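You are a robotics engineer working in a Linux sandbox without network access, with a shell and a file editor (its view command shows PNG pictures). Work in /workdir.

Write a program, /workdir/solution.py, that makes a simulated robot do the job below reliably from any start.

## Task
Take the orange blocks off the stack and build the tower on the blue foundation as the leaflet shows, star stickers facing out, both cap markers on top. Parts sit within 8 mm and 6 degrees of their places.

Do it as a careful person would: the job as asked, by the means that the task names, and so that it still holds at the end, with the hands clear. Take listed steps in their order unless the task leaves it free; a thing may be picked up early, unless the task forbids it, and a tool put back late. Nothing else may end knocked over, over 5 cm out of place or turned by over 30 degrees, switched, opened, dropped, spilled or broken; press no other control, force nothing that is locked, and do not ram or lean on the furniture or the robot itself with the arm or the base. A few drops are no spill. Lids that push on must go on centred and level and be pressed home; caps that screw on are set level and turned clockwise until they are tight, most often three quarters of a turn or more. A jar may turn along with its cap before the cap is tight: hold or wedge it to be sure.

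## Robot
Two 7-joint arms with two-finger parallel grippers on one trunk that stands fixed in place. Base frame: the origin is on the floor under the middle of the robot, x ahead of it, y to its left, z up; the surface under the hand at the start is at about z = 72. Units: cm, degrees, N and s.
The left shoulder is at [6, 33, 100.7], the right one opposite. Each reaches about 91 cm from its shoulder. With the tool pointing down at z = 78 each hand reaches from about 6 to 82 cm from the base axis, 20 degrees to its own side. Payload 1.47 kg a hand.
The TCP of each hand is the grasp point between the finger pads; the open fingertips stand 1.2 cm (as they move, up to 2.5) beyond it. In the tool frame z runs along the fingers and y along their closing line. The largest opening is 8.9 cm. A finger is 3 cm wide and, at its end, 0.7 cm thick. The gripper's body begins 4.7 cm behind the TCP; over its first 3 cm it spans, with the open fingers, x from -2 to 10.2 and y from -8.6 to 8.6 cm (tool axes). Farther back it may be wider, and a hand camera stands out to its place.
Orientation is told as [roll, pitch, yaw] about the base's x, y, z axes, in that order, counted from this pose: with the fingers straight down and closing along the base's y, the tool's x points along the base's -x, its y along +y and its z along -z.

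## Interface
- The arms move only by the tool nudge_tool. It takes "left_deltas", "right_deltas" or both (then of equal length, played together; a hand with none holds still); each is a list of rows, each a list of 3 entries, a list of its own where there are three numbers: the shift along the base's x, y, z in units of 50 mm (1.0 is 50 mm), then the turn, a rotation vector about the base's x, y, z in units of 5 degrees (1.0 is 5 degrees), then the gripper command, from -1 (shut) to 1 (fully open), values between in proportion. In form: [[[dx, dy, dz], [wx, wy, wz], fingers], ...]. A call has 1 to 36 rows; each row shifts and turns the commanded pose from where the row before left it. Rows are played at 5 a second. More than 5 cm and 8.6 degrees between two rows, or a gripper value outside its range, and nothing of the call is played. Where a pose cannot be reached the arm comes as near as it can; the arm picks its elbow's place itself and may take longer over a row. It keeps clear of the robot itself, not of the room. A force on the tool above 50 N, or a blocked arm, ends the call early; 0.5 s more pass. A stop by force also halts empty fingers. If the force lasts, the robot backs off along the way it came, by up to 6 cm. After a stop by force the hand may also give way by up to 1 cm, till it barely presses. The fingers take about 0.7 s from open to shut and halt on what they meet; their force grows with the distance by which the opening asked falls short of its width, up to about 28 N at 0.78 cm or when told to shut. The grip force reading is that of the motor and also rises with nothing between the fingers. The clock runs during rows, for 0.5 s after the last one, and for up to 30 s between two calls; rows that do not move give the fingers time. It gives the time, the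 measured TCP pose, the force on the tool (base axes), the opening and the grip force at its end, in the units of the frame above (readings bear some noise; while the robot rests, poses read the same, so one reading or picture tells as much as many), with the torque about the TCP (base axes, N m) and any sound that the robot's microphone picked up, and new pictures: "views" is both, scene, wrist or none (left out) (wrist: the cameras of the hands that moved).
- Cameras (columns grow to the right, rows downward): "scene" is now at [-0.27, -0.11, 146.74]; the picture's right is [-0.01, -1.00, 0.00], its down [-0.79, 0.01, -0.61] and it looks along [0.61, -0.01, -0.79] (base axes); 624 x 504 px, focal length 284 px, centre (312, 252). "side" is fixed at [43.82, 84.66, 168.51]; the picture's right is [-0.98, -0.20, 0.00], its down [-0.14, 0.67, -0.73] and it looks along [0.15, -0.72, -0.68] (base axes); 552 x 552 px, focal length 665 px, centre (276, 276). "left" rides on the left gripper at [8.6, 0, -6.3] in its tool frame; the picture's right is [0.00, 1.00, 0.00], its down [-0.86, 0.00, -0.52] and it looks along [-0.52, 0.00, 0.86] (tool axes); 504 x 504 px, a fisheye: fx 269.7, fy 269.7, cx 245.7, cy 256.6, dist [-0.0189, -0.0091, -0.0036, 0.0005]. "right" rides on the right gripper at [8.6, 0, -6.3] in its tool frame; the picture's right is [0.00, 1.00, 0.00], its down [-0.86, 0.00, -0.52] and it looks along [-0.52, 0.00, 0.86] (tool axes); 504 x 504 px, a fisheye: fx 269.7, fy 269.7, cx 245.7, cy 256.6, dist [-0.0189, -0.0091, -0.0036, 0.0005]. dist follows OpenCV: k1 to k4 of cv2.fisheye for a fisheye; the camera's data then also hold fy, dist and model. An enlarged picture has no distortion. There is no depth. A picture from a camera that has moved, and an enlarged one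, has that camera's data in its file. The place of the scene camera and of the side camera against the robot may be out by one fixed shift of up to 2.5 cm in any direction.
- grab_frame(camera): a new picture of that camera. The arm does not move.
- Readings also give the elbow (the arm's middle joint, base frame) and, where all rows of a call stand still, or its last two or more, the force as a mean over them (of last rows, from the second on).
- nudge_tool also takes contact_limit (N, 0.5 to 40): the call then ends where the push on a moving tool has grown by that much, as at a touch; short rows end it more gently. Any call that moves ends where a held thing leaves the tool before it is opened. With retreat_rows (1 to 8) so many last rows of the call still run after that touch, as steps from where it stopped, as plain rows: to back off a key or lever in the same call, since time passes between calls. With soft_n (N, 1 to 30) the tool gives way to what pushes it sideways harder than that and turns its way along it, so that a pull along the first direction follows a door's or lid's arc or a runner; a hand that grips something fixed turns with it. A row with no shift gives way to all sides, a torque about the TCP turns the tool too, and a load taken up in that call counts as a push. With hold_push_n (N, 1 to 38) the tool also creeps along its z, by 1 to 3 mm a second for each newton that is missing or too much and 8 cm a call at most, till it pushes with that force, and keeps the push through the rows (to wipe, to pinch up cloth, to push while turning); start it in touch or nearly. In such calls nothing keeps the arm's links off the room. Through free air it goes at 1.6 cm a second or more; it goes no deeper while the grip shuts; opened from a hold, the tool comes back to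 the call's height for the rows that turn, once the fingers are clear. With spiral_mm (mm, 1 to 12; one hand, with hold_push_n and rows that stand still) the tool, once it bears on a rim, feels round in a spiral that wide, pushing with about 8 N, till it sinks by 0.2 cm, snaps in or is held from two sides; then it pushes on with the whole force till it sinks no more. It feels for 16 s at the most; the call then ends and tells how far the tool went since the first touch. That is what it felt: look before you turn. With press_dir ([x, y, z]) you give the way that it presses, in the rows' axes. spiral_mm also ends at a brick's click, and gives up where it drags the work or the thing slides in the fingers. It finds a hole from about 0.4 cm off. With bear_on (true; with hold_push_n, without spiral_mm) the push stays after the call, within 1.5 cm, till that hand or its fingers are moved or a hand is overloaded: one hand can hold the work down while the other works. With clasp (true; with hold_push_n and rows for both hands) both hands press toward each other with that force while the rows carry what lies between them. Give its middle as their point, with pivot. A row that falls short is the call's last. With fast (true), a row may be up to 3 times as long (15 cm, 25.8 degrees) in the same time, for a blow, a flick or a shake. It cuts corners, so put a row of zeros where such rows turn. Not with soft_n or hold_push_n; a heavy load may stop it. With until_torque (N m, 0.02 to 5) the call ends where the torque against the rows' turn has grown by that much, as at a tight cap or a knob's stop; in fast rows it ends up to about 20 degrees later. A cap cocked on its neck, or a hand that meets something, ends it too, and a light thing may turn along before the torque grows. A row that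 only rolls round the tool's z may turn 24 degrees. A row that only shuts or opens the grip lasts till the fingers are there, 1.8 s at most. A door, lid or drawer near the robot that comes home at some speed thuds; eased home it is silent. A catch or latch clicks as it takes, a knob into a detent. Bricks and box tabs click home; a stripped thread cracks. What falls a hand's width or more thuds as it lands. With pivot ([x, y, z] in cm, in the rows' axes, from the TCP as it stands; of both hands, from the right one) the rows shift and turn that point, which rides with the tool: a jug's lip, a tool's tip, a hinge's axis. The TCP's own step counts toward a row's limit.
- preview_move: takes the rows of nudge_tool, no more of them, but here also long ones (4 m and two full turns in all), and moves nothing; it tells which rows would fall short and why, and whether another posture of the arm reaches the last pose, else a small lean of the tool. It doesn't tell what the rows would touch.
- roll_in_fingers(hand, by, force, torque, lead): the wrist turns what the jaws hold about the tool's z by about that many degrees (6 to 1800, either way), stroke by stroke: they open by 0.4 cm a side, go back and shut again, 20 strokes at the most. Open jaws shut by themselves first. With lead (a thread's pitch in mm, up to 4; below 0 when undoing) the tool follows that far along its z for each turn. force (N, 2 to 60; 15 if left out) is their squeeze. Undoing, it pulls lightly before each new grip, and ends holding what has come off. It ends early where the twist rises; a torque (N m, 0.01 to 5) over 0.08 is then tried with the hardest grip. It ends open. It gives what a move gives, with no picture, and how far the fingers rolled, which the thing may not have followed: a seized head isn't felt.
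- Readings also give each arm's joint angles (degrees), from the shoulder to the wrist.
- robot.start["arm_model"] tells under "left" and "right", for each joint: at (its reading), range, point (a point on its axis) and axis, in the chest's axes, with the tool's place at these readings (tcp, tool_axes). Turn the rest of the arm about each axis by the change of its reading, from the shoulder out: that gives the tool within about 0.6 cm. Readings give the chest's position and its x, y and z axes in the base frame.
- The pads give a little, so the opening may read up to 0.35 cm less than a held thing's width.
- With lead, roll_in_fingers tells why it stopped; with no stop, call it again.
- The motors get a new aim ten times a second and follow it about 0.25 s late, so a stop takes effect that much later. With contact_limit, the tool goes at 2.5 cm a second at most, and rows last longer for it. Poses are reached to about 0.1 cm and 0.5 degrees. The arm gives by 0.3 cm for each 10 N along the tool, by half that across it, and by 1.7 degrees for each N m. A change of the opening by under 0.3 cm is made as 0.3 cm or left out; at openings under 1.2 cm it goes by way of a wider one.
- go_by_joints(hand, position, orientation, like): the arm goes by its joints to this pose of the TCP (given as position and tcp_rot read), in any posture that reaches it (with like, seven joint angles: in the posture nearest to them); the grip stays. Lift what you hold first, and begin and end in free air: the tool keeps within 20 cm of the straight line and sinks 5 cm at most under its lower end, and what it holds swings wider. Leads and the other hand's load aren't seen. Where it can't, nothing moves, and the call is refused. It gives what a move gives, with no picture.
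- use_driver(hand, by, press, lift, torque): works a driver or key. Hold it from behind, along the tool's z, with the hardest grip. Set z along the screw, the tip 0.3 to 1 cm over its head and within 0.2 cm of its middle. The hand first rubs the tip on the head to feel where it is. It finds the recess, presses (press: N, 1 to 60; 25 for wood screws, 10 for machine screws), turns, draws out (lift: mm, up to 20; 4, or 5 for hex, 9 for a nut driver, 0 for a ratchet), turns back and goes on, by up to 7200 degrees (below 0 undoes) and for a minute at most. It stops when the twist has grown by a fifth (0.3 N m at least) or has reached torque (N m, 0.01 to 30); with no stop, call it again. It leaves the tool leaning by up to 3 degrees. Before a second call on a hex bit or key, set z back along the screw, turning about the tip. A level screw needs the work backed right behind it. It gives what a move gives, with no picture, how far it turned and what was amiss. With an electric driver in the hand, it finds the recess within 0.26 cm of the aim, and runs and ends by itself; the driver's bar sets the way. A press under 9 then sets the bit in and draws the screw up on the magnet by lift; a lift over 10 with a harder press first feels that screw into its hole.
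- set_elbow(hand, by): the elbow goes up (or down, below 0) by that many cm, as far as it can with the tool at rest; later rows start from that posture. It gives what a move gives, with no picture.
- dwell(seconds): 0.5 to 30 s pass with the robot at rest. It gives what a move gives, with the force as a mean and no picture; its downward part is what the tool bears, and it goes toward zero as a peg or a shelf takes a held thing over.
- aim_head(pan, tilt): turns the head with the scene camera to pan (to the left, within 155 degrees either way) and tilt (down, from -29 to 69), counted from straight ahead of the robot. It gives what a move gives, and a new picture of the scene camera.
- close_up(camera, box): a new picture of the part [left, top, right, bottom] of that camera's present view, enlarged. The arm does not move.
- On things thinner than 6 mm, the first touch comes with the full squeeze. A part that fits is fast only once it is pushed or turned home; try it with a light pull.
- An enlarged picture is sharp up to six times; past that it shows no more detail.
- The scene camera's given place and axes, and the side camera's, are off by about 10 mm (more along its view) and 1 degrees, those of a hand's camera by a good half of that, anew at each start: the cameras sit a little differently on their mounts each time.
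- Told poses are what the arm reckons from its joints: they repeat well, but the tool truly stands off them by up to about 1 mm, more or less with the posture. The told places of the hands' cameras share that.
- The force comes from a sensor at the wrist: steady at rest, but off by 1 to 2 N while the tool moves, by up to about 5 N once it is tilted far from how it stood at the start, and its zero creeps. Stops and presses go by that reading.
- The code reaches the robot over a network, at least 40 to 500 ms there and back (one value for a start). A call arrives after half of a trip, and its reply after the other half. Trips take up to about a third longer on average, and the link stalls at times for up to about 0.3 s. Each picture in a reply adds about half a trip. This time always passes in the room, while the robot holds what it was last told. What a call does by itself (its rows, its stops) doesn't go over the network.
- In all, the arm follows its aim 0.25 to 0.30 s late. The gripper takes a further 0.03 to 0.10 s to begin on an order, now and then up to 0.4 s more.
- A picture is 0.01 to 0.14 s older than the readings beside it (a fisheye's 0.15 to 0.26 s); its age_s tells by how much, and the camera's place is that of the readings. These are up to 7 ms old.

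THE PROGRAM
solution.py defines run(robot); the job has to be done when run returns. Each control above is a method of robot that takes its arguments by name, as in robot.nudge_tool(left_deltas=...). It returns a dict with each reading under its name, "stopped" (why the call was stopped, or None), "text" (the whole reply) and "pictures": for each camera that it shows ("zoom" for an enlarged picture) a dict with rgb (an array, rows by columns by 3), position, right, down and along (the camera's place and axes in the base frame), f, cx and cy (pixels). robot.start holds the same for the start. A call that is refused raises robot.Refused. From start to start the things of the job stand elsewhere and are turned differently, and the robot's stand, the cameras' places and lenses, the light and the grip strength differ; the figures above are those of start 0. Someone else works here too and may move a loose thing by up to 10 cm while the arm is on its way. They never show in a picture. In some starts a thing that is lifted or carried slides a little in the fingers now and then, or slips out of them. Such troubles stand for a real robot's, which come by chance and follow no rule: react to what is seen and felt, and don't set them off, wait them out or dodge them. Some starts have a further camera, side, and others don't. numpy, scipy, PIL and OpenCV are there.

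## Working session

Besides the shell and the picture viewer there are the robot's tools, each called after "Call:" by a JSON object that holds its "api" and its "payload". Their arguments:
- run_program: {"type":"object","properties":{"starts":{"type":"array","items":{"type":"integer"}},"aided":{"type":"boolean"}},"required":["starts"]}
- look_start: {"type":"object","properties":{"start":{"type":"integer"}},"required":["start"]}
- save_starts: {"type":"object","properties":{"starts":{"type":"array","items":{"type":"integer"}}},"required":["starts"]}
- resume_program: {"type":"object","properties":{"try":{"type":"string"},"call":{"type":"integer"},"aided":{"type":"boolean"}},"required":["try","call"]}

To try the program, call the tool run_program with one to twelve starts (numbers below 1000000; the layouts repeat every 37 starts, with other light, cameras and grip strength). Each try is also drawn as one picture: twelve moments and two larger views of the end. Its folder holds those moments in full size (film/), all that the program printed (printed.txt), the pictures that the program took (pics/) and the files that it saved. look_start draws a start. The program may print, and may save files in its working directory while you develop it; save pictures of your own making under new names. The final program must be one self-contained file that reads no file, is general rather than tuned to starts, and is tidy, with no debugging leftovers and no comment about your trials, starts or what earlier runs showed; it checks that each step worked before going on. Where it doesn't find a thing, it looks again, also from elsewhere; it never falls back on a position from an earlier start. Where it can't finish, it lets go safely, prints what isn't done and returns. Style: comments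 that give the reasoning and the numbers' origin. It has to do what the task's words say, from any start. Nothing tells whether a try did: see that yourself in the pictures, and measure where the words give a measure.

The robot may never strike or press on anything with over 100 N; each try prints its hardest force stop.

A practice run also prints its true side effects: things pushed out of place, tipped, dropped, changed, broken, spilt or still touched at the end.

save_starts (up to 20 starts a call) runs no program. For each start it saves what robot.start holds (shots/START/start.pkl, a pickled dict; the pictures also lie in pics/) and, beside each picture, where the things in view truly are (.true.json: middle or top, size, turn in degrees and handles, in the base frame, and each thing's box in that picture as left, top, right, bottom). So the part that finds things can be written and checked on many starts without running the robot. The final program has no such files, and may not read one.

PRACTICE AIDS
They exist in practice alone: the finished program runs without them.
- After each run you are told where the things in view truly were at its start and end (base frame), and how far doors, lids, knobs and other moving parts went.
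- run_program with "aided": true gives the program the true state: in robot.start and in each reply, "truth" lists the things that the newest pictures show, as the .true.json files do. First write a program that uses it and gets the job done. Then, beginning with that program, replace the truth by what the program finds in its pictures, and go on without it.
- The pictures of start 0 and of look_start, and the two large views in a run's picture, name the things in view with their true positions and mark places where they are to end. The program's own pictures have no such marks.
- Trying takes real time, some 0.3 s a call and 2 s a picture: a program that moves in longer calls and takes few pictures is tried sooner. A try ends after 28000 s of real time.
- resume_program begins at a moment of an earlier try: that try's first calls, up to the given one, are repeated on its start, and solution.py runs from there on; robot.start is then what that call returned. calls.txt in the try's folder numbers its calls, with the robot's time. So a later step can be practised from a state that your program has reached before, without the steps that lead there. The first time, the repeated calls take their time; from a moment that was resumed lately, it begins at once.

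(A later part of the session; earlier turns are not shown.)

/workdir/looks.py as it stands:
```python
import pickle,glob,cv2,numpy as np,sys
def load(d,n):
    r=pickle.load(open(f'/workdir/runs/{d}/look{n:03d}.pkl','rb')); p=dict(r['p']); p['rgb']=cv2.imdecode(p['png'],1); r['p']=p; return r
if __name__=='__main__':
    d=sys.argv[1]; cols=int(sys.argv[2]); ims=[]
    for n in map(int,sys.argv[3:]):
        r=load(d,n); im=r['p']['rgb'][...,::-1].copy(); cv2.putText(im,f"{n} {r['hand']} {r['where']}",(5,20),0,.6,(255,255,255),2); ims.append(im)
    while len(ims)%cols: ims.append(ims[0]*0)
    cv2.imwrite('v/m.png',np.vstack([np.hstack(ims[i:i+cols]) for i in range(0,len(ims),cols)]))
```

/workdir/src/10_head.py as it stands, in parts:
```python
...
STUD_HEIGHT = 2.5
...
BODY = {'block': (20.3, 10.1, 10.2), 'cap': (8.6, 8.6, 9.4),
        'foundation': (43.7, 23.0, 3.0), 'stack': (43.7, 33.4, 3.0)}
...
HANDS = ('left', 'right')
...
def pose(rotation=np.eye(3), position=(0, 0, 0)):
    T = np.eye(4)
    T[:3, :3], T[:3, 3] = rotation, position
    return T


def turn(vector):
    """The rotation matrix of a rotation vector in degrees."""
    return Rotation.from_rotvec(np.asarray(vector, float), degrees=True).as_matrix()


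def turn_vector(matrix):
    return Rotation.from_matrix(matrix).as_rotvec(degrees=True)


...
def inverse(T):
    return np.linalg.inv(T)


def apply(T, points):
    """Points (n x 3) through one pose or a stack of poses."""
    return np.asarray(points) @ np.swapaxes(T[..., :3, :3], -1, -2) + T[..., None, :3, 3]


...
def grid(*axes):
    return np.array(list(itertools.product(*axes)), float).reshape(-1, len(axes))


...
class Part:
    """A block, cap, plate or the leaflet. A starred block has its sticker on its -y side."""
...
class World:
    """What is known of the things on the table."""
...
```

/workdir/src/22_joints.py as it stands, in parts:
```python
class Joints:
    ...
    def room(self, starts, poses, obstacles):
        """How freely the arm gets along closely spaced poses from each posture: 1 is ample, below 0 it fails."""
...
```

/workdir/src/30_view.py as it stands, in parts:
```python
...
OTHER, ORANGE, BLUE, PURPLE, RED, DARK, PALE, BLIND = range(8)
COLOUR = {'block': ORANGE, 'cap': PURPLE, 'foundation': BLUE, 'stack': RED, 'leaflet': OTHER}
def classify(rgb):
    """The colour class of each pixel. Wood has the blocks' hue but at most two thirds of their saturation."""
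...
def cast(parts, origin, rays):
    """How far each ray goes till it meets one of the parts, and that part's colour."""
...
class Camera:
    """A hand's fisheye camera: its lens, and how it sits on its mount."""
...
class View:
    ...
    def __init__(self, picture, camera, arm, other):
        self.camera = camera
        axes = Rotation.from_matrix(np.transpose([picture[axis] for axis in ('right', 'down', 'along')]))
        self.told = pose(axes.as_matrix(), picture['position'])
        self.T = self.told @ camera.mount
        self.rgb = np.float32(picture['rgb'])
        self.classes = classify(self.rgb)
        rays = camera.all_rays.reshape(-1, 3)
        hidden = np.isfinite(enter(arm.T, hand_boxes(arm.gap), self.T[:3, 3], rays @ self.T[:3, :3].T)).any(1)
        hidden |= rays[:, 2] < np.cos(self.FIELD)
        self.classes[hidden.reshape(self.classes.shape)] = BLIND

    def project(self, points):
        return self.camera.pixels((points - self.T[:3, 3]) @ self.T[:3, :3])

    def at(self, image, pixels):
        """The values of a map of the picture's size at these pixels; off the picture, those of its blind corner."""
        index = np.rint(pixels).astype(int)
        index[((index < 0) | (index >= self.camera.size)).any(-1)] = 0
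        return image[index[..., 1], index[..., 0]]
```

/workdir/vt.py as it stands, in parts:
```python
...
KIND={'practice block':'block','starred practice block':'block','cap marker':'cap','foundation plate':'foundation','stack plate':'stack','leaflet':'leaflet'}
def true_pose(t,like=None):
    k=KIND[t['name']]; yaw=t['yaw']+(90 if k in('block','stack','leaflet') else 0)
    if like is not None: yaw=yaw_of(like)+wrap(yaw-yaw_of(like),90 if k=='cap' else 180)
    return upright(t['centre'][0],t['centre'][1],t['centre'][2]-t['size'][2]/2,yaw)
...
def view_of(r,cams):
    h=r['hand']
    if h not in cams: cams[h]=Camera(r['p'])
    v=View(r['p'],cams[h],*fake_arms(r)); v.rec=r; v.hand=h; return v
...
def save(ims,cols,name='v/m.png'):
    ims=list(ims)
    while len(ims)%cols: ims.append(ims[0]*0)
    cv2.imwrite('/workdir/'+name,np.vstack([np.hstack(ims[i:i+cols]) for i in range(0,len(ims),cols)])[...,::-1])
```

View /workdir/v/m.png

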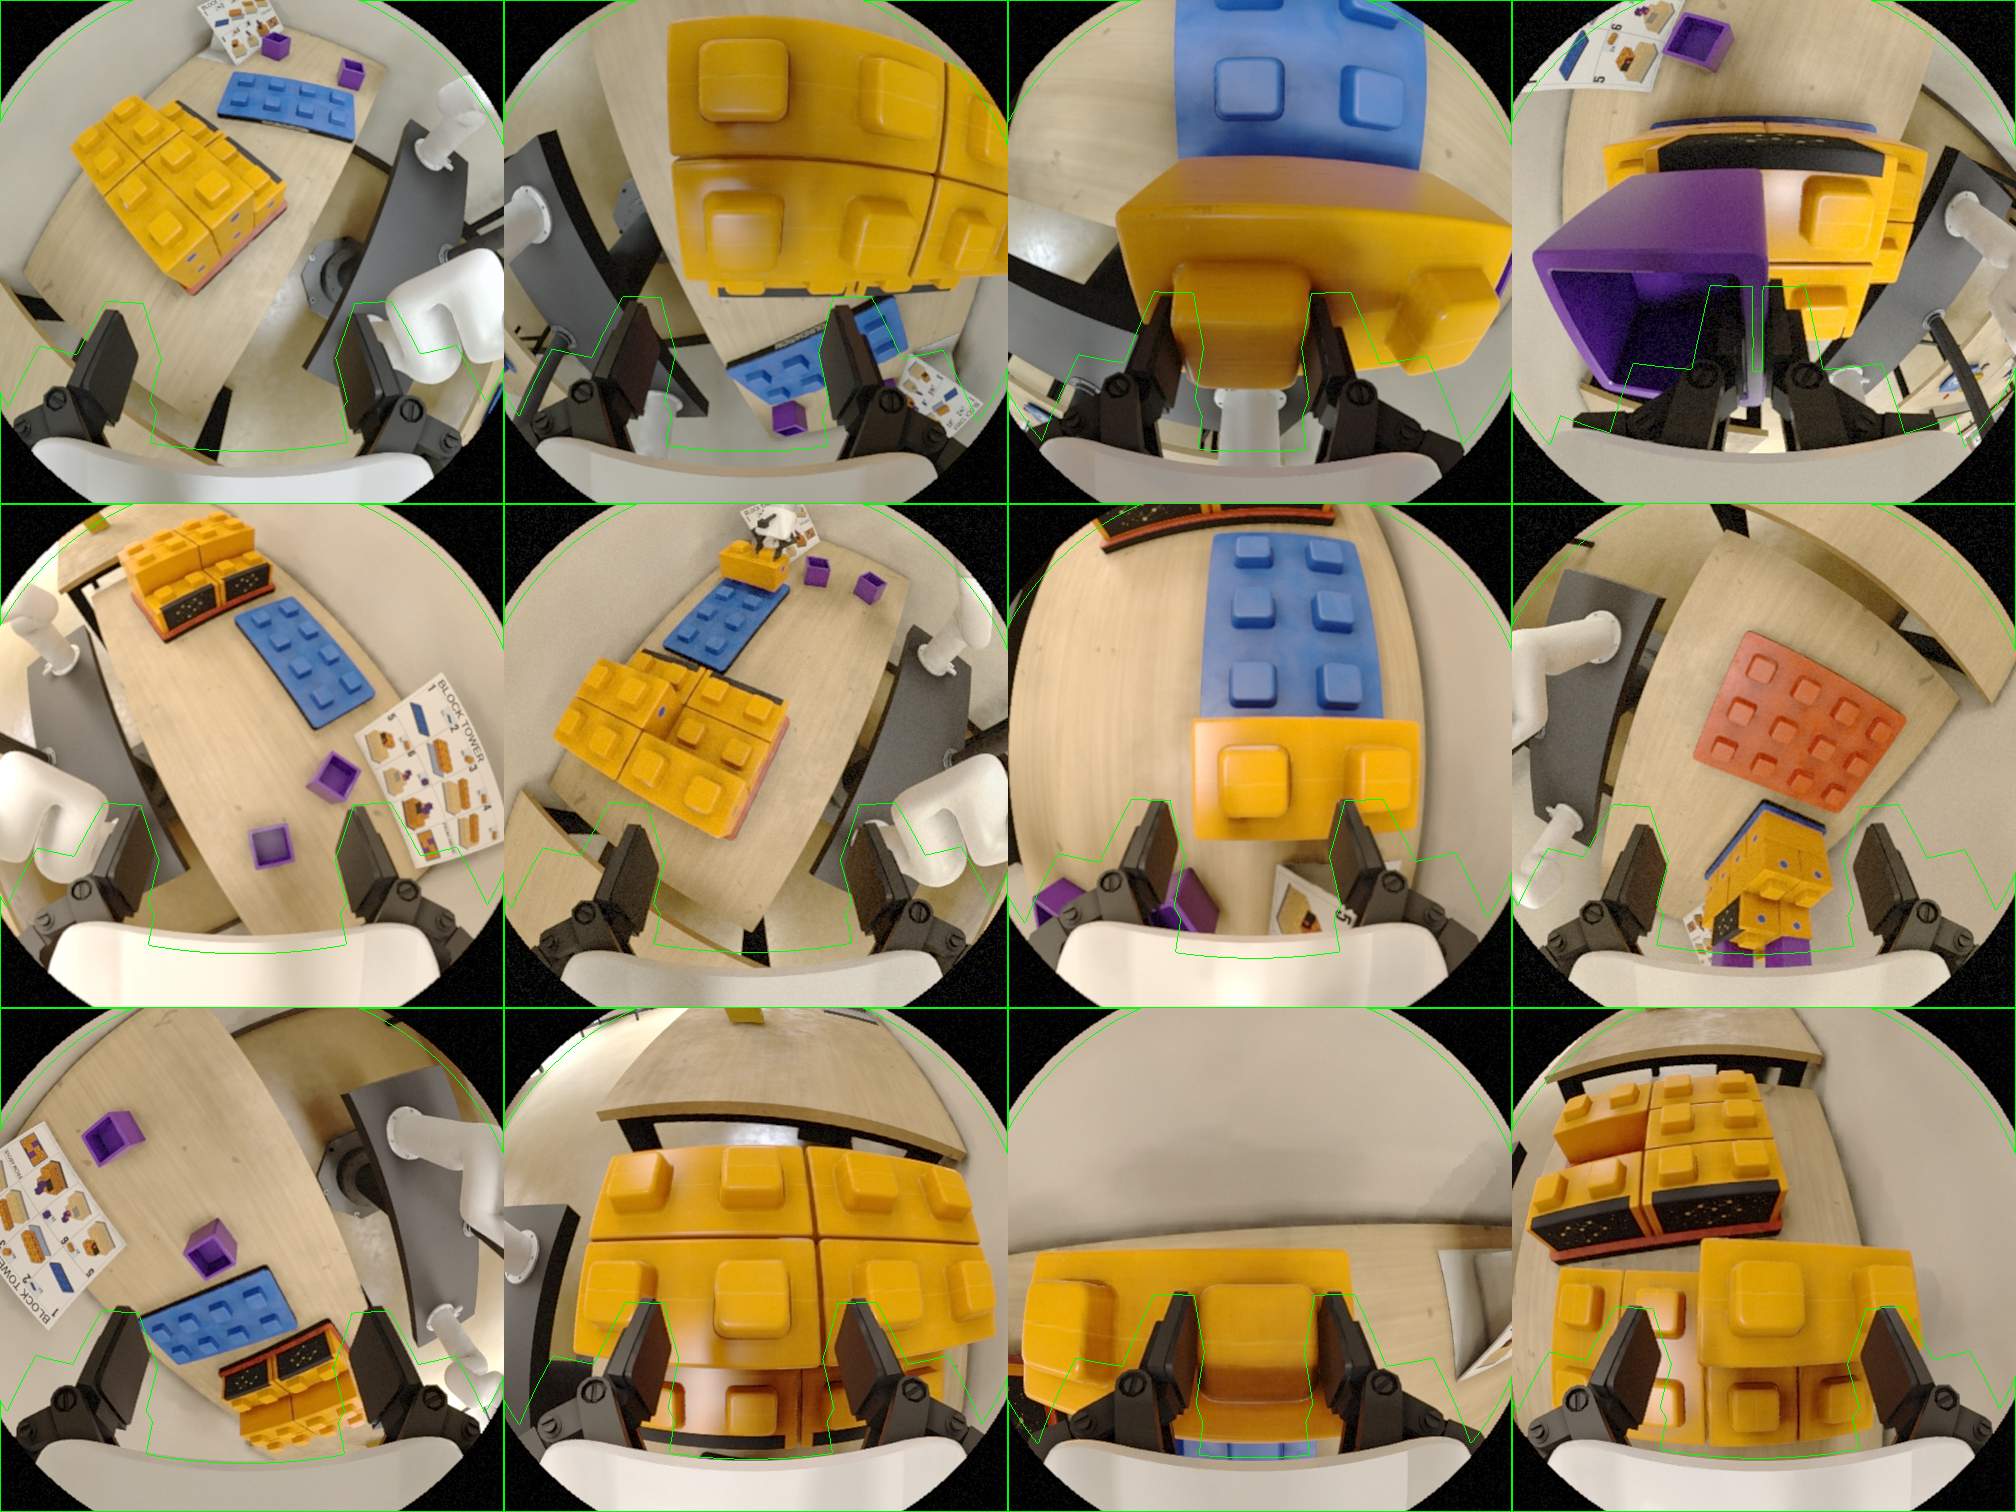

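```bash
cd /workdir && cat > src/32_fit.py <<'E'


# ---------------------------------------------------------------- fitting the known shapes to pictures

STICKER_END, STICKER_WRAP = 1.2, 1.6     # the sticker stops this short of a block's ends, and laps over its top
STUD_TOP = 4.7
EDGE = np.dtype([('point', float, 3), ('along', float, 3), ('faces', float, (2, 3)), ('radius', float),
                 ('colour', int), ('trust', float), ('tag', int)])


def box_edges(middle, half, radius, corner, colour, trust, keep=lambda faces: True, tag=0):
    """Points 1 cm apart on a box's edges, up to its round corners. Each lies on the axis of the edge's rounding."""
    rows = []
    for axis, signs in itertools.product(range(3), grid([-1, 1], [-1, 1])):
        along, faces = np.eye(3)[axis], np.delete(np.eye(3), axis, 0) * signs[:, None]
        reach = half[axis] - corner
        if keep(faces):
            rows += [(middle + faces.sum(0) * (np.array(half) - radius) + along * s, along, faces, radius, colour, trust, tag + (2 if axis == 2 else int(faces[1, 2] < 0)))
                     for s in np.linspace(-reach, reach, int(2 * reach) + 2)]
    return np.array(rows, EDGE)


def edges_of(kind, starred):
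    """The edges of a kind of part. Where an edge's two faces are the same, it is a line drawn on the surface."""
    half, colour = np.array(BODY[kind]) / 2, COLOUR[kind]
    middle, on_top = half * (0, 0, 1), lambda faces: faces[1, 2] > 0
    if kind == 'block':
        edges = box_edges(middle, half, 0.4, 1.0, colour, 1.0)
        edges['colour'][starred & (edges['point'][:, 1] < 0) & (edges['along'][:, 0] > 0)] = DARK
        edges = edges[(edges['colour'] != DARK) | (abs(edges['point'][:, 0]) < half[0] - STICKER_END - 0.5)]
    elif kind == 'cap':
        edges = box_edges(middle, half, 0.2, 0.7, colour, 1.0)
    else:                            # only a plate's top is coloured, so its whole outline shows
        edges = box_edges(middle, half, 0.0, 2.0, colour, 1.0, on_top)
        edges['faces'][:, 1] = edges['faces'][:, 0]
    studs = [box_edges(foot + (0, 0, STUD_HEIGHT / 2), np.array([STUD_TOP, STUD_TOP, STUD_HEIGHT]) / 2, 0.4, 1.1,
                       colour, 0.7, on_top, 10) for foot in Part(kind, None).studs()]
    return np.concatenate([edges, *studs])


EDGES = {(kind, starred): edges_of(kind, starred) for kind in BODY for starred in (False, True)}
MARK = np.dtype([('point', float, 3), ('radius', float), ('normal', float, 3), ('pixel_size', float), ('trust', float),
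                 ('tag', int), ('pixel', float, 2), ('alike', bool), ('offset', float), ('peak', float)])


def outline(view, part, parts):
    """The edges of a part that show in a view: each with its pixel, its outward way there, and what lies behind it."""
    edges = EDGES[part.kind, part.starred]
    origin = apply(inverse(part.T), [view.T[:3, 3]])[0]
    out = np.cross(edges['along'], edges['point'] - origin)
    out /= np.linalg.norm(out, axis=1, keepdims=True) + 1e-9
    facing = np.einsum('nk,nfk->nf', out, edges['faces'])
    out *= np.sign(facing.sum(1, keepdims=True))
    points = apply(part.T, edges['point'] + out * edges['radius'][:, None])
    pixels = view.project(points)
    shown = (facing.prod(1) > 0) & (view.at(view.classes, pixels) != BLIND)
    edges, points, pixels, out = edges[shown], points[shown], pixels[shown], out[shown] @ part.T[:3, :3].T
    rays = points + 0.35 * out - view.T[:3, 3]                # rays that pass just outside the edges
    distance = np.linalg.norm(rays, axis=1)
    reached, behind = cast(parts, view.T[:3, 3], rays / distance[:, None])
    tangent = view.project(points + 0.05 * edges['along'] @ part.T[:3, :3].T) - pixels
    across = tangent[:, ::-1] * (1, -1) / (np.linalg.norm(tangent, axis=1, keepdims=True) + 1e-9)
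    across *= np.sign(np.sum(across * (view.project(points + 0.05 * out) - pixels), 1, keepdims=True))
    shown = reached > distance - 1.0
    return edges[shown], pixels[shown], across[shown], distance[shown], behind[shown]


def measure(view, part, parts, reach):
    """Looks for a part's edges in a view, within reach (cm) of where they should be.

    An edge is the steepest change of colour where the part's colour ends. Before something of the same colour
    only the shading changes, which is trusted less. Each find is a plane through the camera that touches the edge.
    """
    edges, pixels, across, distance, behind = outline(view, part, parts)
    if not len(edges):
        return np.zeros(0, MARK)
    pixel_size = distance / view.camera.focal[0]
    step = np.maximum(reach / pixel_size / 10, 0.7)
    steps = np.arange(-15, 16)
    line = pixels[:, None] + (step[:, None] * steps)[..., None] * across[:, None]
    classes = view.at(view.classes, line)
    profile = cv2.remap(view.smooth, np.float32(line), None, cv2.INTER_LINEAR)
    slope = np.linalg.norm(np.gradient(profile, axis=1), axis=2)
    own = classes == edges['colour'][:, None]
    foreign = ~own & (classes != BLIND) & ((classes != PALE) | (edges['colour'][:, None] != ORANGE))
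    alike = behind == edges['colour']
    beyond = np.where(alike[:, None], classes != BLIND, foreign)
    side = np.array([0, 1, 1, 1, 0, 0, 0, 0, 0, 0, 0]) / 3
    fits = ndimage.correlate1d(1.0 * own, side, 1) * ndimage.correlate1d(1.0 * beyond, side[::-1], 1)
    peaks = (slope == ndimage.maximum_filter1d(slope, 3, 1)) & (fits > 0.6) & (abs(steps) <= 10)
    strength = peaks * slope * fits * (1 - 0.006 * steps ** 2)
    best = np.clip(strength.argmax(1), 1, len(steps) - 2)
    before, peak, after = np.take_along_axis(slope, best[:, None] + (-1, 0, 1), 1).T
    offset = step * (steps[best] + np.clip((before - after) / (2 * (before - 2 * peak + after) - 1e-6), -0.5, 0.5))
    found = pixels + offset[:, None] * across
    rays = view.camera.rays(found)
    normal = np.cross(rays, edges['along'] @ part.T[:3, :3].T @ view.T[:3, :3])
    normal *= np.sign(np.sum(normal * (view.camera.rays(found + across) - rays), 1, keepdims=True))
    marks = np.zeros(len(edges), MARK)
    marks['point'], marks['radius'], marks['pixel_size'] = edges['point'], edges['radius'], pixel_size
    marks['normal'] = normal / (np.linalg.norm(normal, axis=1, keepdims=True) + 1e-9)
    marks['trust'] = edges['trust'] * np.where(alike, 0.35, 1) * (strength.max(1) > 2)
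    marks['tag'], marks['pixel'], marks['alike'], marks['offset'], marks['peak'] = edges['tag'], found, alike, offset, peak
    return marks


def misses(view, part, marks):
    """By how much (cm) the part stands out beyond each found edge, and the edge's point and normal in the room."""
    points, normals = apply(part.T, marks['point']), marks['normal'] @ view.T[:3, :3].T
    return np.sum((points - view.T[:3, 3]) * normals, 1) + marks['radius'], points, normals


class Freedom:
    """Leave for some parts or views to move, by about these cm and degrees along and about the axes of a frame.

    Without a frame each moves in its own, as all views of one camera do when it sits off on its mount.
    """

    def __init__(self, things, spread, frame=None):
        self.things, self.spread, self.frame = things, np.array(spread, float), frame
        self.amount = np.zeros(6)    # in units of the spread

    def motion(self):
        change = self.amount * self.spread
        return pose(turn(change[3:]), change[:3])

    def effect(self, thing):
        """The shift and turn about the room's origin that one unit of each amount gives the thing."""
        frame = thing.T if self.frame is None else self.frame
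        axes = frame[:3, :3]
        effect = np.block([[axes, np.cross(frame[:3, 3], axes.T).T], [np.zeros((3, 3)), axes]])
        return effect * self.spread * np.repeat([1, np.pi / 180], 3)


def adjust(views, fitted, parts, freedoms, reaches):
    """Uses the freedoms to lay the fitted parts' edges on those in the views, looking less far round each time."""
    first = {thing: thing.T for freedom in freedoms for thing in freedom.things}
    for reach in reaches:
        found = [(view, part, measure(view, part, parts, reach)) for view in views for part in fitted]
        for _ in range(3):
            effects = {thing: np.hstack([freedom.effect(thing) if thing in freedom.things else np.zeros((6, 6))
                                         for freedom in freedoms]) for thing in [*views, *fitted]}
            matrix, pull = np.eye(6 * len(freedoms)), -np.concatenate([freedom.amount for freedom in freedoms])
            for view, part, marks in found:
                miss, points, normals = misses(view, part, marks)
                # Neighbouring finds err together, so each counts as if it were good to a pixel and a millimetre only.
                noise = marks['pixel_size'] + 0.1
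                weight = (marks['trust'] / noise) ** 2 / (1 + (miss / (marks['pixel_size'] + reach / 5)) ** 2) ** 2
                slopes, effect = np.c_[normals, np.cross(points, normals)], effects[part] - effects[view]
                matrix += effect.T @ (slopes.T * weight @ slopes) @ effect
                pull -= effect.T @ (slopes.T @ (weight * miss))
            for freedom, change in zip(freedoms, np.linalg.solve(matrix, pull).reshape(-1, 6)):
                freedom.amount += change
            for thing, T in first.items():
                for freedom in freedoms:
                    if thing in freedom.things:
                        frame = T if freedom.frame is None else freedom.frame
                        T = frame @ freedom.motion() @ inverse(frame) @ T
                thing.T = T
    return found
E
python3 - <<'E'
import re
s=open('/workdir/src/30_view.py').read()
s=s.replace("""        self.rgb = np.float32(picture['rgb'])
        self.classes = classify(self.rgb)
""","""        self.rgb = np.float32(picture['rgb'])
        self.smooth = cv2.GaussianBlur(self.rgb, (0, 0), 0.9)
        self.classes = classify(self.rgb)
""")
open('/workdir/src/30_view.py','w').write(s)
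E
cat >> vt.py <<'E'
def true_world(recs):
    w=World(); seen={}
    for r in recs:
        for t in r['truth']: seen[(t['name'],tuple(t['centre']))]=t
    for t in seen.values():
        k=KIND[t['name']]; q=Part(k,true_pose(t,np.eye(4)),t['name'].startswith('star')); w.parts.append(q)
        if k in('foundation','stack'): setattr(w,k,q)
        if k in('foundation','stack'): q.T[2,3]=72
        q.true=q.T.copy()
    return w
def draw(v,found,S=1,gamma=.7):
    im=cv2.resize(np.uint8(255*(v.rgb/255)**gamma),None,fx=S,fy=S,interpolation=cv2.INTER_CUBIC)
    for view,part,m in found:
        if view is v:
            miss=misses(v,part,m)[0]/m['pixel_size']
            for k,e in zip(m,miss):
                c=(255,0,255) if k['trust']==0 else (255,0,0) if abs(e)>1.5 else (0,255,255) if k['alike'] else (0,255,0)
                cv2.circle(im,tuple(np.int32(((k['pixel']+.5)*S-.5)*16)),12*S//1,c,-1,cv2.LINE_AA,4)
    return im
def err(A,B):
    E=inverse(B)@A; return np.r_[E[:3,3],turn_vector(E[:3,:3])]
np.set_printoptions(precision=2,suppress=True,linewidth=170)
E
cat > t2.py <<'E'
from vt import *
d=sys.argv[1]; recs=[load(d,n) for n in range(1,11)]; cams={}; views=[view_of(r,cams) for r in recs]; w=true_world(recs)
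fit=[p for p in w.parts if p.kind!='leaflet']
mounts={h:Freedom([v for v in views if v.hand==h],[.7]*3+[.7]*3) for h in HANDS}
t=time.time()
found=adjust(views,fit,w.parts,list(mounts.values()),(2,1.2,.7,.5)); print(time.time()-t)
for h,f in mounts.items(): print(h,f.amount*f.spread)
for v in views:
    for al in (False,True):
        e=np.concatenate([(misses(v,p,m)[0]/m['pixel_size'])[(m['trust']>0)&(m['alike']==al)] for vv,p,m in found if vv is v])
        print(len(e),'med %.2f mad %.2f'%(np.median(e),1.48*np.median(abs(e-np.median(e)))),end=' | ')
    print()
save([draw(v,found,2) for v in (views[0],views[3],views[5],views[8])],2)
E
python3 t2.py 015_start41
```

```text
0.8536748886108398
left [ 0.8   0.14 -0.05 -0.4  -0.44 -0.26]
right [ 0.05  0.73  0.16 -0.38  0.29  0.12]
317 med 0.23 mad 0.41 | 360 med 0.05 mad 0.92 | 
225 med 0.31 mad 0.37 | 325 med -0.46 mad 2.27 | 
319 med 0.13 mad 0.48 | 310 med -0.50 mad 1.09 | 
300 med 0.33 mad 0.41 | 325 med 0.16 mad 0.81 | 
184 med 0.16 mad 0.52 | 330 med 0.11 mad 0.94 | 
390 med 0.20 mad 0.49 | 245 med -0.71 mad 1.41 | 
302 med 0.51 mad 0.80 | 277 med -0.24 mad 1.59 | 
297 med 0.42 mad 0.61 | 140 med 0.07 mad 1.06 | 
354 med 0.24 mad 0.43 | 294 med 0.30 mad 1.30 | 
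231 med 0.51 mad 0.29 | 232 med 0.22 mad 0.63 | 
```

View /workdir/v/m.png

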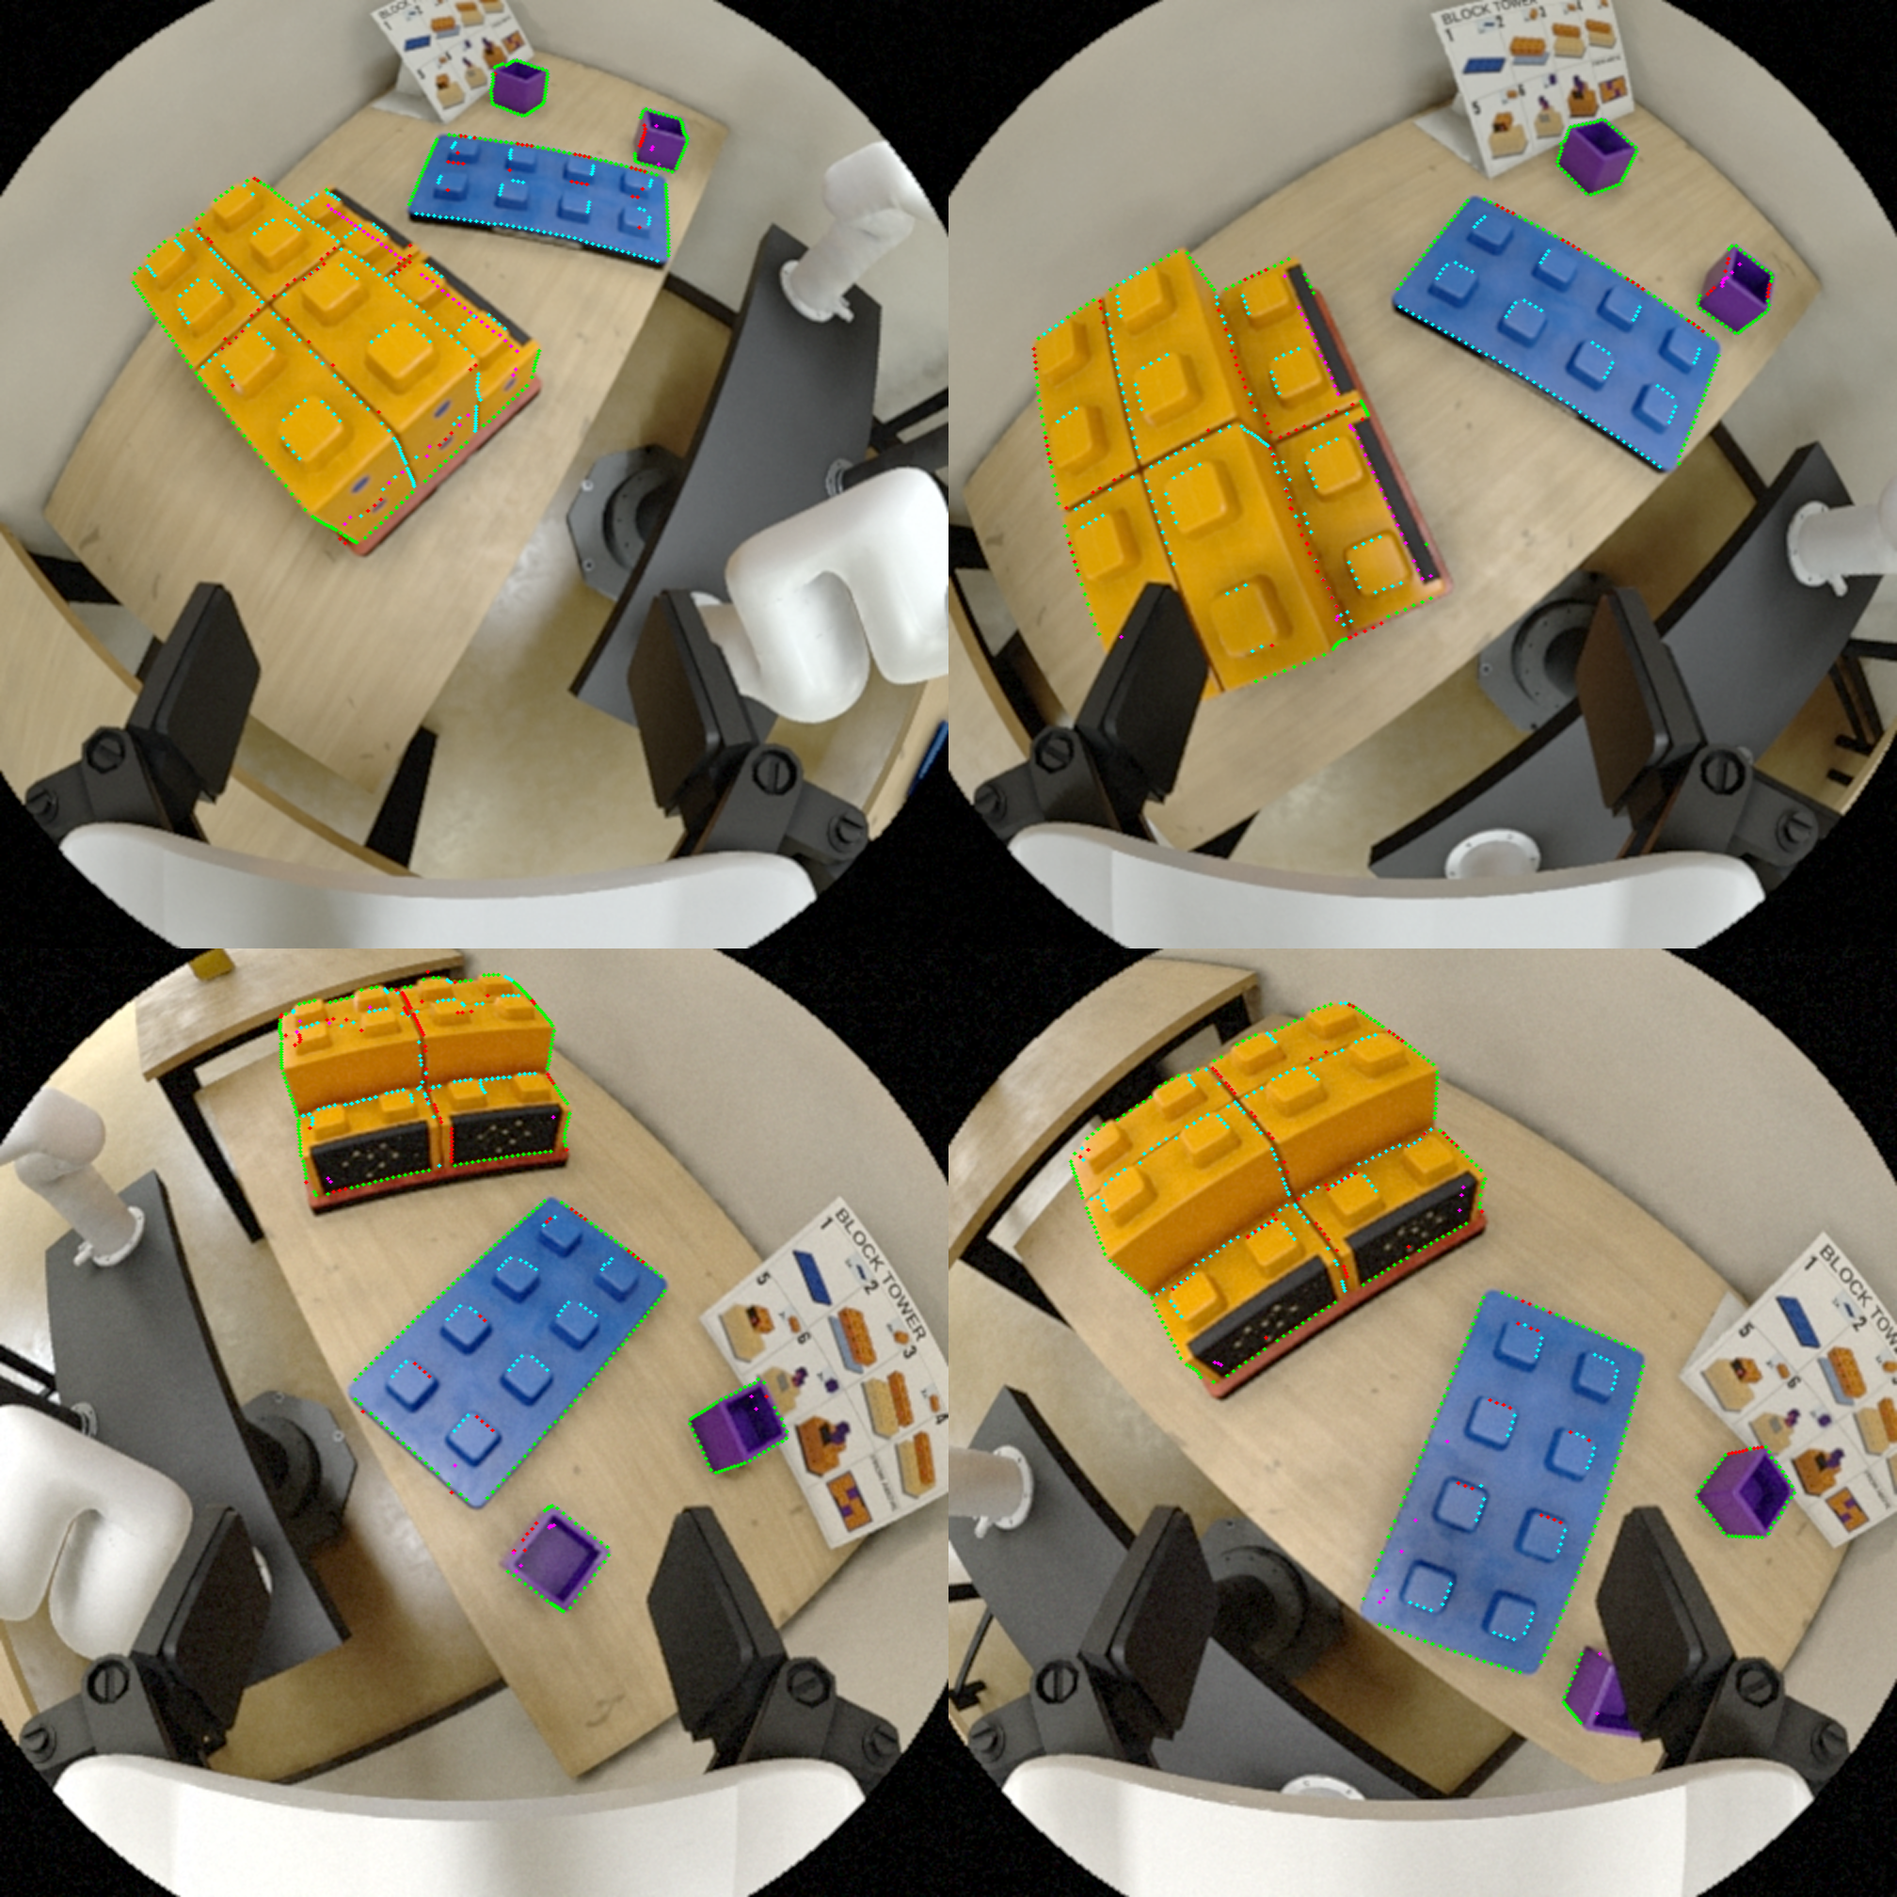

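```bash
cd /workdir && python3 - <<'E'
s=open('/workdir/src/32_fit.py').read()
s=s.replace("""    shown = reached > distance - 1.0
    return edges[shown], pixels[shown], across[shown], distance[shown], behind[shown]
""","""    alike = (behind == edges['colour']) & (edges['radius'] > 0)
    shown = reached > distance - 1.0
    return edges[shown], pixels[shown], across[shown], distance[shown], alike[shown]
""").replace("distance, behind = outline","distance, alike = outline").replace("    alike = behind == edges['colour']\n    beyond","    beyond")
open('/workdir/src/32_fit.py','w').write(s)
E
cat > t3.py <<'E'
from vt import *
import collections
stats=collections.defaultdict(list); M={}
for d in sorted(glob.glob('runs/015_*')):
    d=d[5:]; recs=[load(d,n) for n in range(1,11)]; cams={}; views=[view_of(r,cams) for r in recs]; w=true_world(recs)
    fit=[p for p in w.parts if p.kind!='leaflet']
    mounts={h:Freedom([v for v in views if v.hand==h],[.7]*3+[.7]*3) for h in HANDS}
    F=list(mounts.values())+[Freedom([p],[1,1,0,0,0,2]) for p in fit]+[Freedom(fit,[0,0,.5,0,0,0],np.eye(4))]
    V=[Freedom([v],[.05]*3+[.05]*3) for v in views]
    found=adjust(views,fit,w.parts,F+V,(2,1.2,.7,.5))
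    E=lambda k:np.array([err(p.T,p.true) for p in fit if p.kind==k])
    print(d,*[f.amount*f.spread for f in mounts.values()],'z %.2f'%(F[-1].amount[2]*.5),'fnd',E('foundation')[0,[0,1,5]],'blk',abs(E('block')).max(0)[[0,1,5]],'cap',abs(E('cap')).max(0)[[0,1,5]],'views',np.array([f.amount*f.spread for f in V]).std(0))
    M[d]={h:mounts[h].motion() for h in HANDS}
    for v,p,m in found:
        e=misses(v,p,m)[0]
        for k,x in zip(m,e):
            if k['trust']>0: stats[p.kind,int(k['tag']),bool(k['alike'])].append((x,k['pixel_size']))
pickle.dump(M,open('v/mounts.pkl','wb'))
for k in sorted(stats):
    e=np.array(stats[k])[:,0]; print(k,len(e),'med %.3f mad %.3f'%(np.median(e),1.48*np.median(abs(e-np.median(e)))))
E
python3 t3.py
```

```text
015_start37 [-0.37  0.29  1.27  0.19 -0.3  -0.36] [-0.03  0.66  0.16  0.33  0.3  -0.56] z -0.00 fnd [-0.05  0.05  0.1 ] blk [0.23 0.31 0.54] cap [0.02 0.24 0.19] views [0.03 0.03 0.02 0.04 0.03 0.06]
015_start38 [-0.4   0.43 -1.43  0.43 -0.47 -0.47] [0.3  0.22 0.5  0.47 0.23 0.05] z -0.24 fnd [0.06 0.09 0.6 ] blk [0.33 0.91 1.14] cap [0.13 0.17 1.04] views [0.03 0.04 0.02 0.04 0.04 0.02]
015_start41 [ 0.58  0.22 -0.03 -0.38 -0.29 -0.16] [ 0.11  0.7   0.02 -0.42  0.23  0.12] z -0.13 fnd [-0.14 -0.04  0.2 ] blk [0.11 1.24 0.92] cap [0.17 0.28 0.34] views [0.04 0.03 0.02 0.04 0.05 0.01]
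015_start42 [-0.25  0.05 -0.89 -0.34 -0.25 -0.43] [-0.28  0.26 -0.08  0.46 -0.35  0.38] z -0.12 fnd [ 0.03 -0.04  0.44] blk [0.43 1.1  2.79] cap [0.08 0.21 1.41] views [0.02 0.02 0.02 0.03 0.03 0.02]
015_start49 [-0.2   0.04 -0.44 -0.03 -0.21  0.48] [-0.06  0.35 -0.65 -0.15  0.34  0.52] z -0.09 fnd [-0.06  0.11 -0.12] blk [0.3  1.19 2.24] cap [0.1  0.04 1.19] views [0.07 0.03 0.03 0.04 0.09 0.04]
015_start50 [ 0.04 -0.36  1.19 -0.29  0.46  0.11] [-0.51  0.15 -0.75  0.3   0.25 -0.17] z 0.00 fnd [-0.23  0.09 -0.27] blk [0.32 0.13 3.17] cap [0.18 0.31 0.6 ] views [0.04 0.02 0.03 0.04 0.07 0.05]
015_start51 [-0.59  0.28 -1.28  0.47 -0.41  0.28] [ 0.41  0.26 -0.65  0.18  0.51 -0.02] z -0.20 fnd [-0.08 -0.1  -0.12] blk [0.16 0.42 0.52] cap [0.14 0.32 0.59] views [0.03 0.02 0.03 0.03 0.03 0.02]
015_start52 [ 0.68 -0.33 -0.38 -0.22  0.15 -0.03] [ 0.4   0.57 -0.91  0.68 -0.07  0.17] z -0.11 fnd [ 0.03 -0.07 -0.42] blk [0.28 0.25 0.48] cap [0.11 0.35 1.56] views [0.02 0.01 0.02 0.02 0.03 0.02]
015_start55 [ 0.05 -0.19 -0.5  -0.02 -0.42  0.32] [ 0.16  0.42 -1.11 -0.22 -0.22  0.31] z -0.16 fnd [ 0.13 -0.03 -0.33] blk [0.11 2.05 0.69] cap [0.15 0.4  0.6 ] views [0.03 0.02 0.01 0.02 0.04 0.02]
015_start62 [ 0.11 -0.08  0.03 -0.25 -0.11  0.13] [-0.04  0.83  0.09 -0.21 -0.05  0.05] z -0.15 fnd [ 0.1  -0.23  0.32] blk [0.27 0.41 0.75] cap [0.09 0.47 1.  ] views [0.03 0.02 0.01 0.03 0.03 0.02]
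015_start68 [ 0.04  0.32 -0.65 -0.06  0.4   0.14] [-0.07 -0.18  0.23  0.46  0.27  0.31] z -0.12 fnd [-0.14 -0.04 -0.35] blk [0.13 0.71 0.98] cap [0.17 0.17 0.4 ] views [0.03 0.03 0.01 0.03 0.03 0.01]
015_start71 [-0.28 -0.03  0.35 -0.22  0.54  0.3 ] [-0.44 -0.16  0.   -0.3   0.57 -0.29] z -0.00 fnd [-0.1  -0.15 -0.32] blk [0.27 0.14 0.88] cap [0.22 0.15 1.49] views [0.04 0.03 0.02 0.03 0.04 0.03]
('block', 0, False) 5402 med -0.022 mad 0.079
('block', 0, True) 7903 med -0.031 mad 0.186
('block', 1, False) 5052 med 0.017 mad 0.101
('block', 1, True) 2835 med -0.425 mad 0.578
('block', 2, False) 3637 med 0.016 mad 0.093
('block', 2, True) 2508 med -0.022 mad 0.368
('block', 10, False) 634 med -0.051 mad 0.139
('block', 10, True) 7915 med -0.098 mad 0.191
('cap', 0, False) 3264 med 0.058 mad 0.103
('cap', 0, True) 65 med 0.512 mad 0.204
('cap', 1, False) 2240 med 0.159 mad 0.181
('cap', 2, False) 2926 med 0.135 mad 0.102
('cap', 2, True) 50 med 0.018 mad 0.128
('foundation', 0, False) 13808 med 0.037 mad 0.072
('foundation', 10, False) 52 med -0.288 mad 0.082
('foundation', 10, True) 7624 med 0.030 mad 0.253
```

```bash
cd /workdir && cat >> vt.py <<'E'
def rec_world(r):
    """the world as the aided run knew it at this look, corrected by the look's truth; the held part at its true place"""
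    w=World()
    for k,T,s in r['parts']:
        q=Part(k,T.copy(),s); w.parts.append(q)
        if k in('foundation','stack'): setattr(w,k,q)
    for h,a in r.get('arms',{}).items():
        if a['load'] is not None: w.parts[a['load']].T=a['T']@a['held']; w.held=w.parts[a['load']]
    for q in w.parts:
        c=[t for t in r['truth'] if KIND[t['name']]==q.kind and t['tilt']<2 and np.linalg.norm(true_pose(t)[:3,3]-q.T[:3,3])<2.5]
        if c: q.T=true_pose(c[0],q.T)
        if q.kind in('foundation','stack'): q.T[2,3]=72
        q.true=q.T.copy(); q.known=bool(c)
    return w
def cams_for(d):
    M=pickle.load(open('/workdir/v/mounts.pkl','rb'))[d]; cams={}
    for n in (1,6):
        r=load(d,n); cams[r['hand']]=Camera(r['p']); cams[r['hand']].mount=M[r['hand']]
    return cams
E
cat > t4.py <<'E'
from vt import *
ims=[]
for a in sys.argv[1:]:
    d,n=a.split(':'); d='015_start'+d; r=load(d,int(n)); v=view_of(r,cams_for(d)); w=rec_world(r)
    found=[(v,p,measure(v,p,w.parts,.5)) for p in w.parts if p.kind!='leaflet']
    ims.append(draw(v,[(v,p,m[m['trust']>0]) for v,p,m in found],2))
save(ims,2)
E
python3 t4.py 41:11 41:12 41:63 62:30
```

```text
(no output)
```

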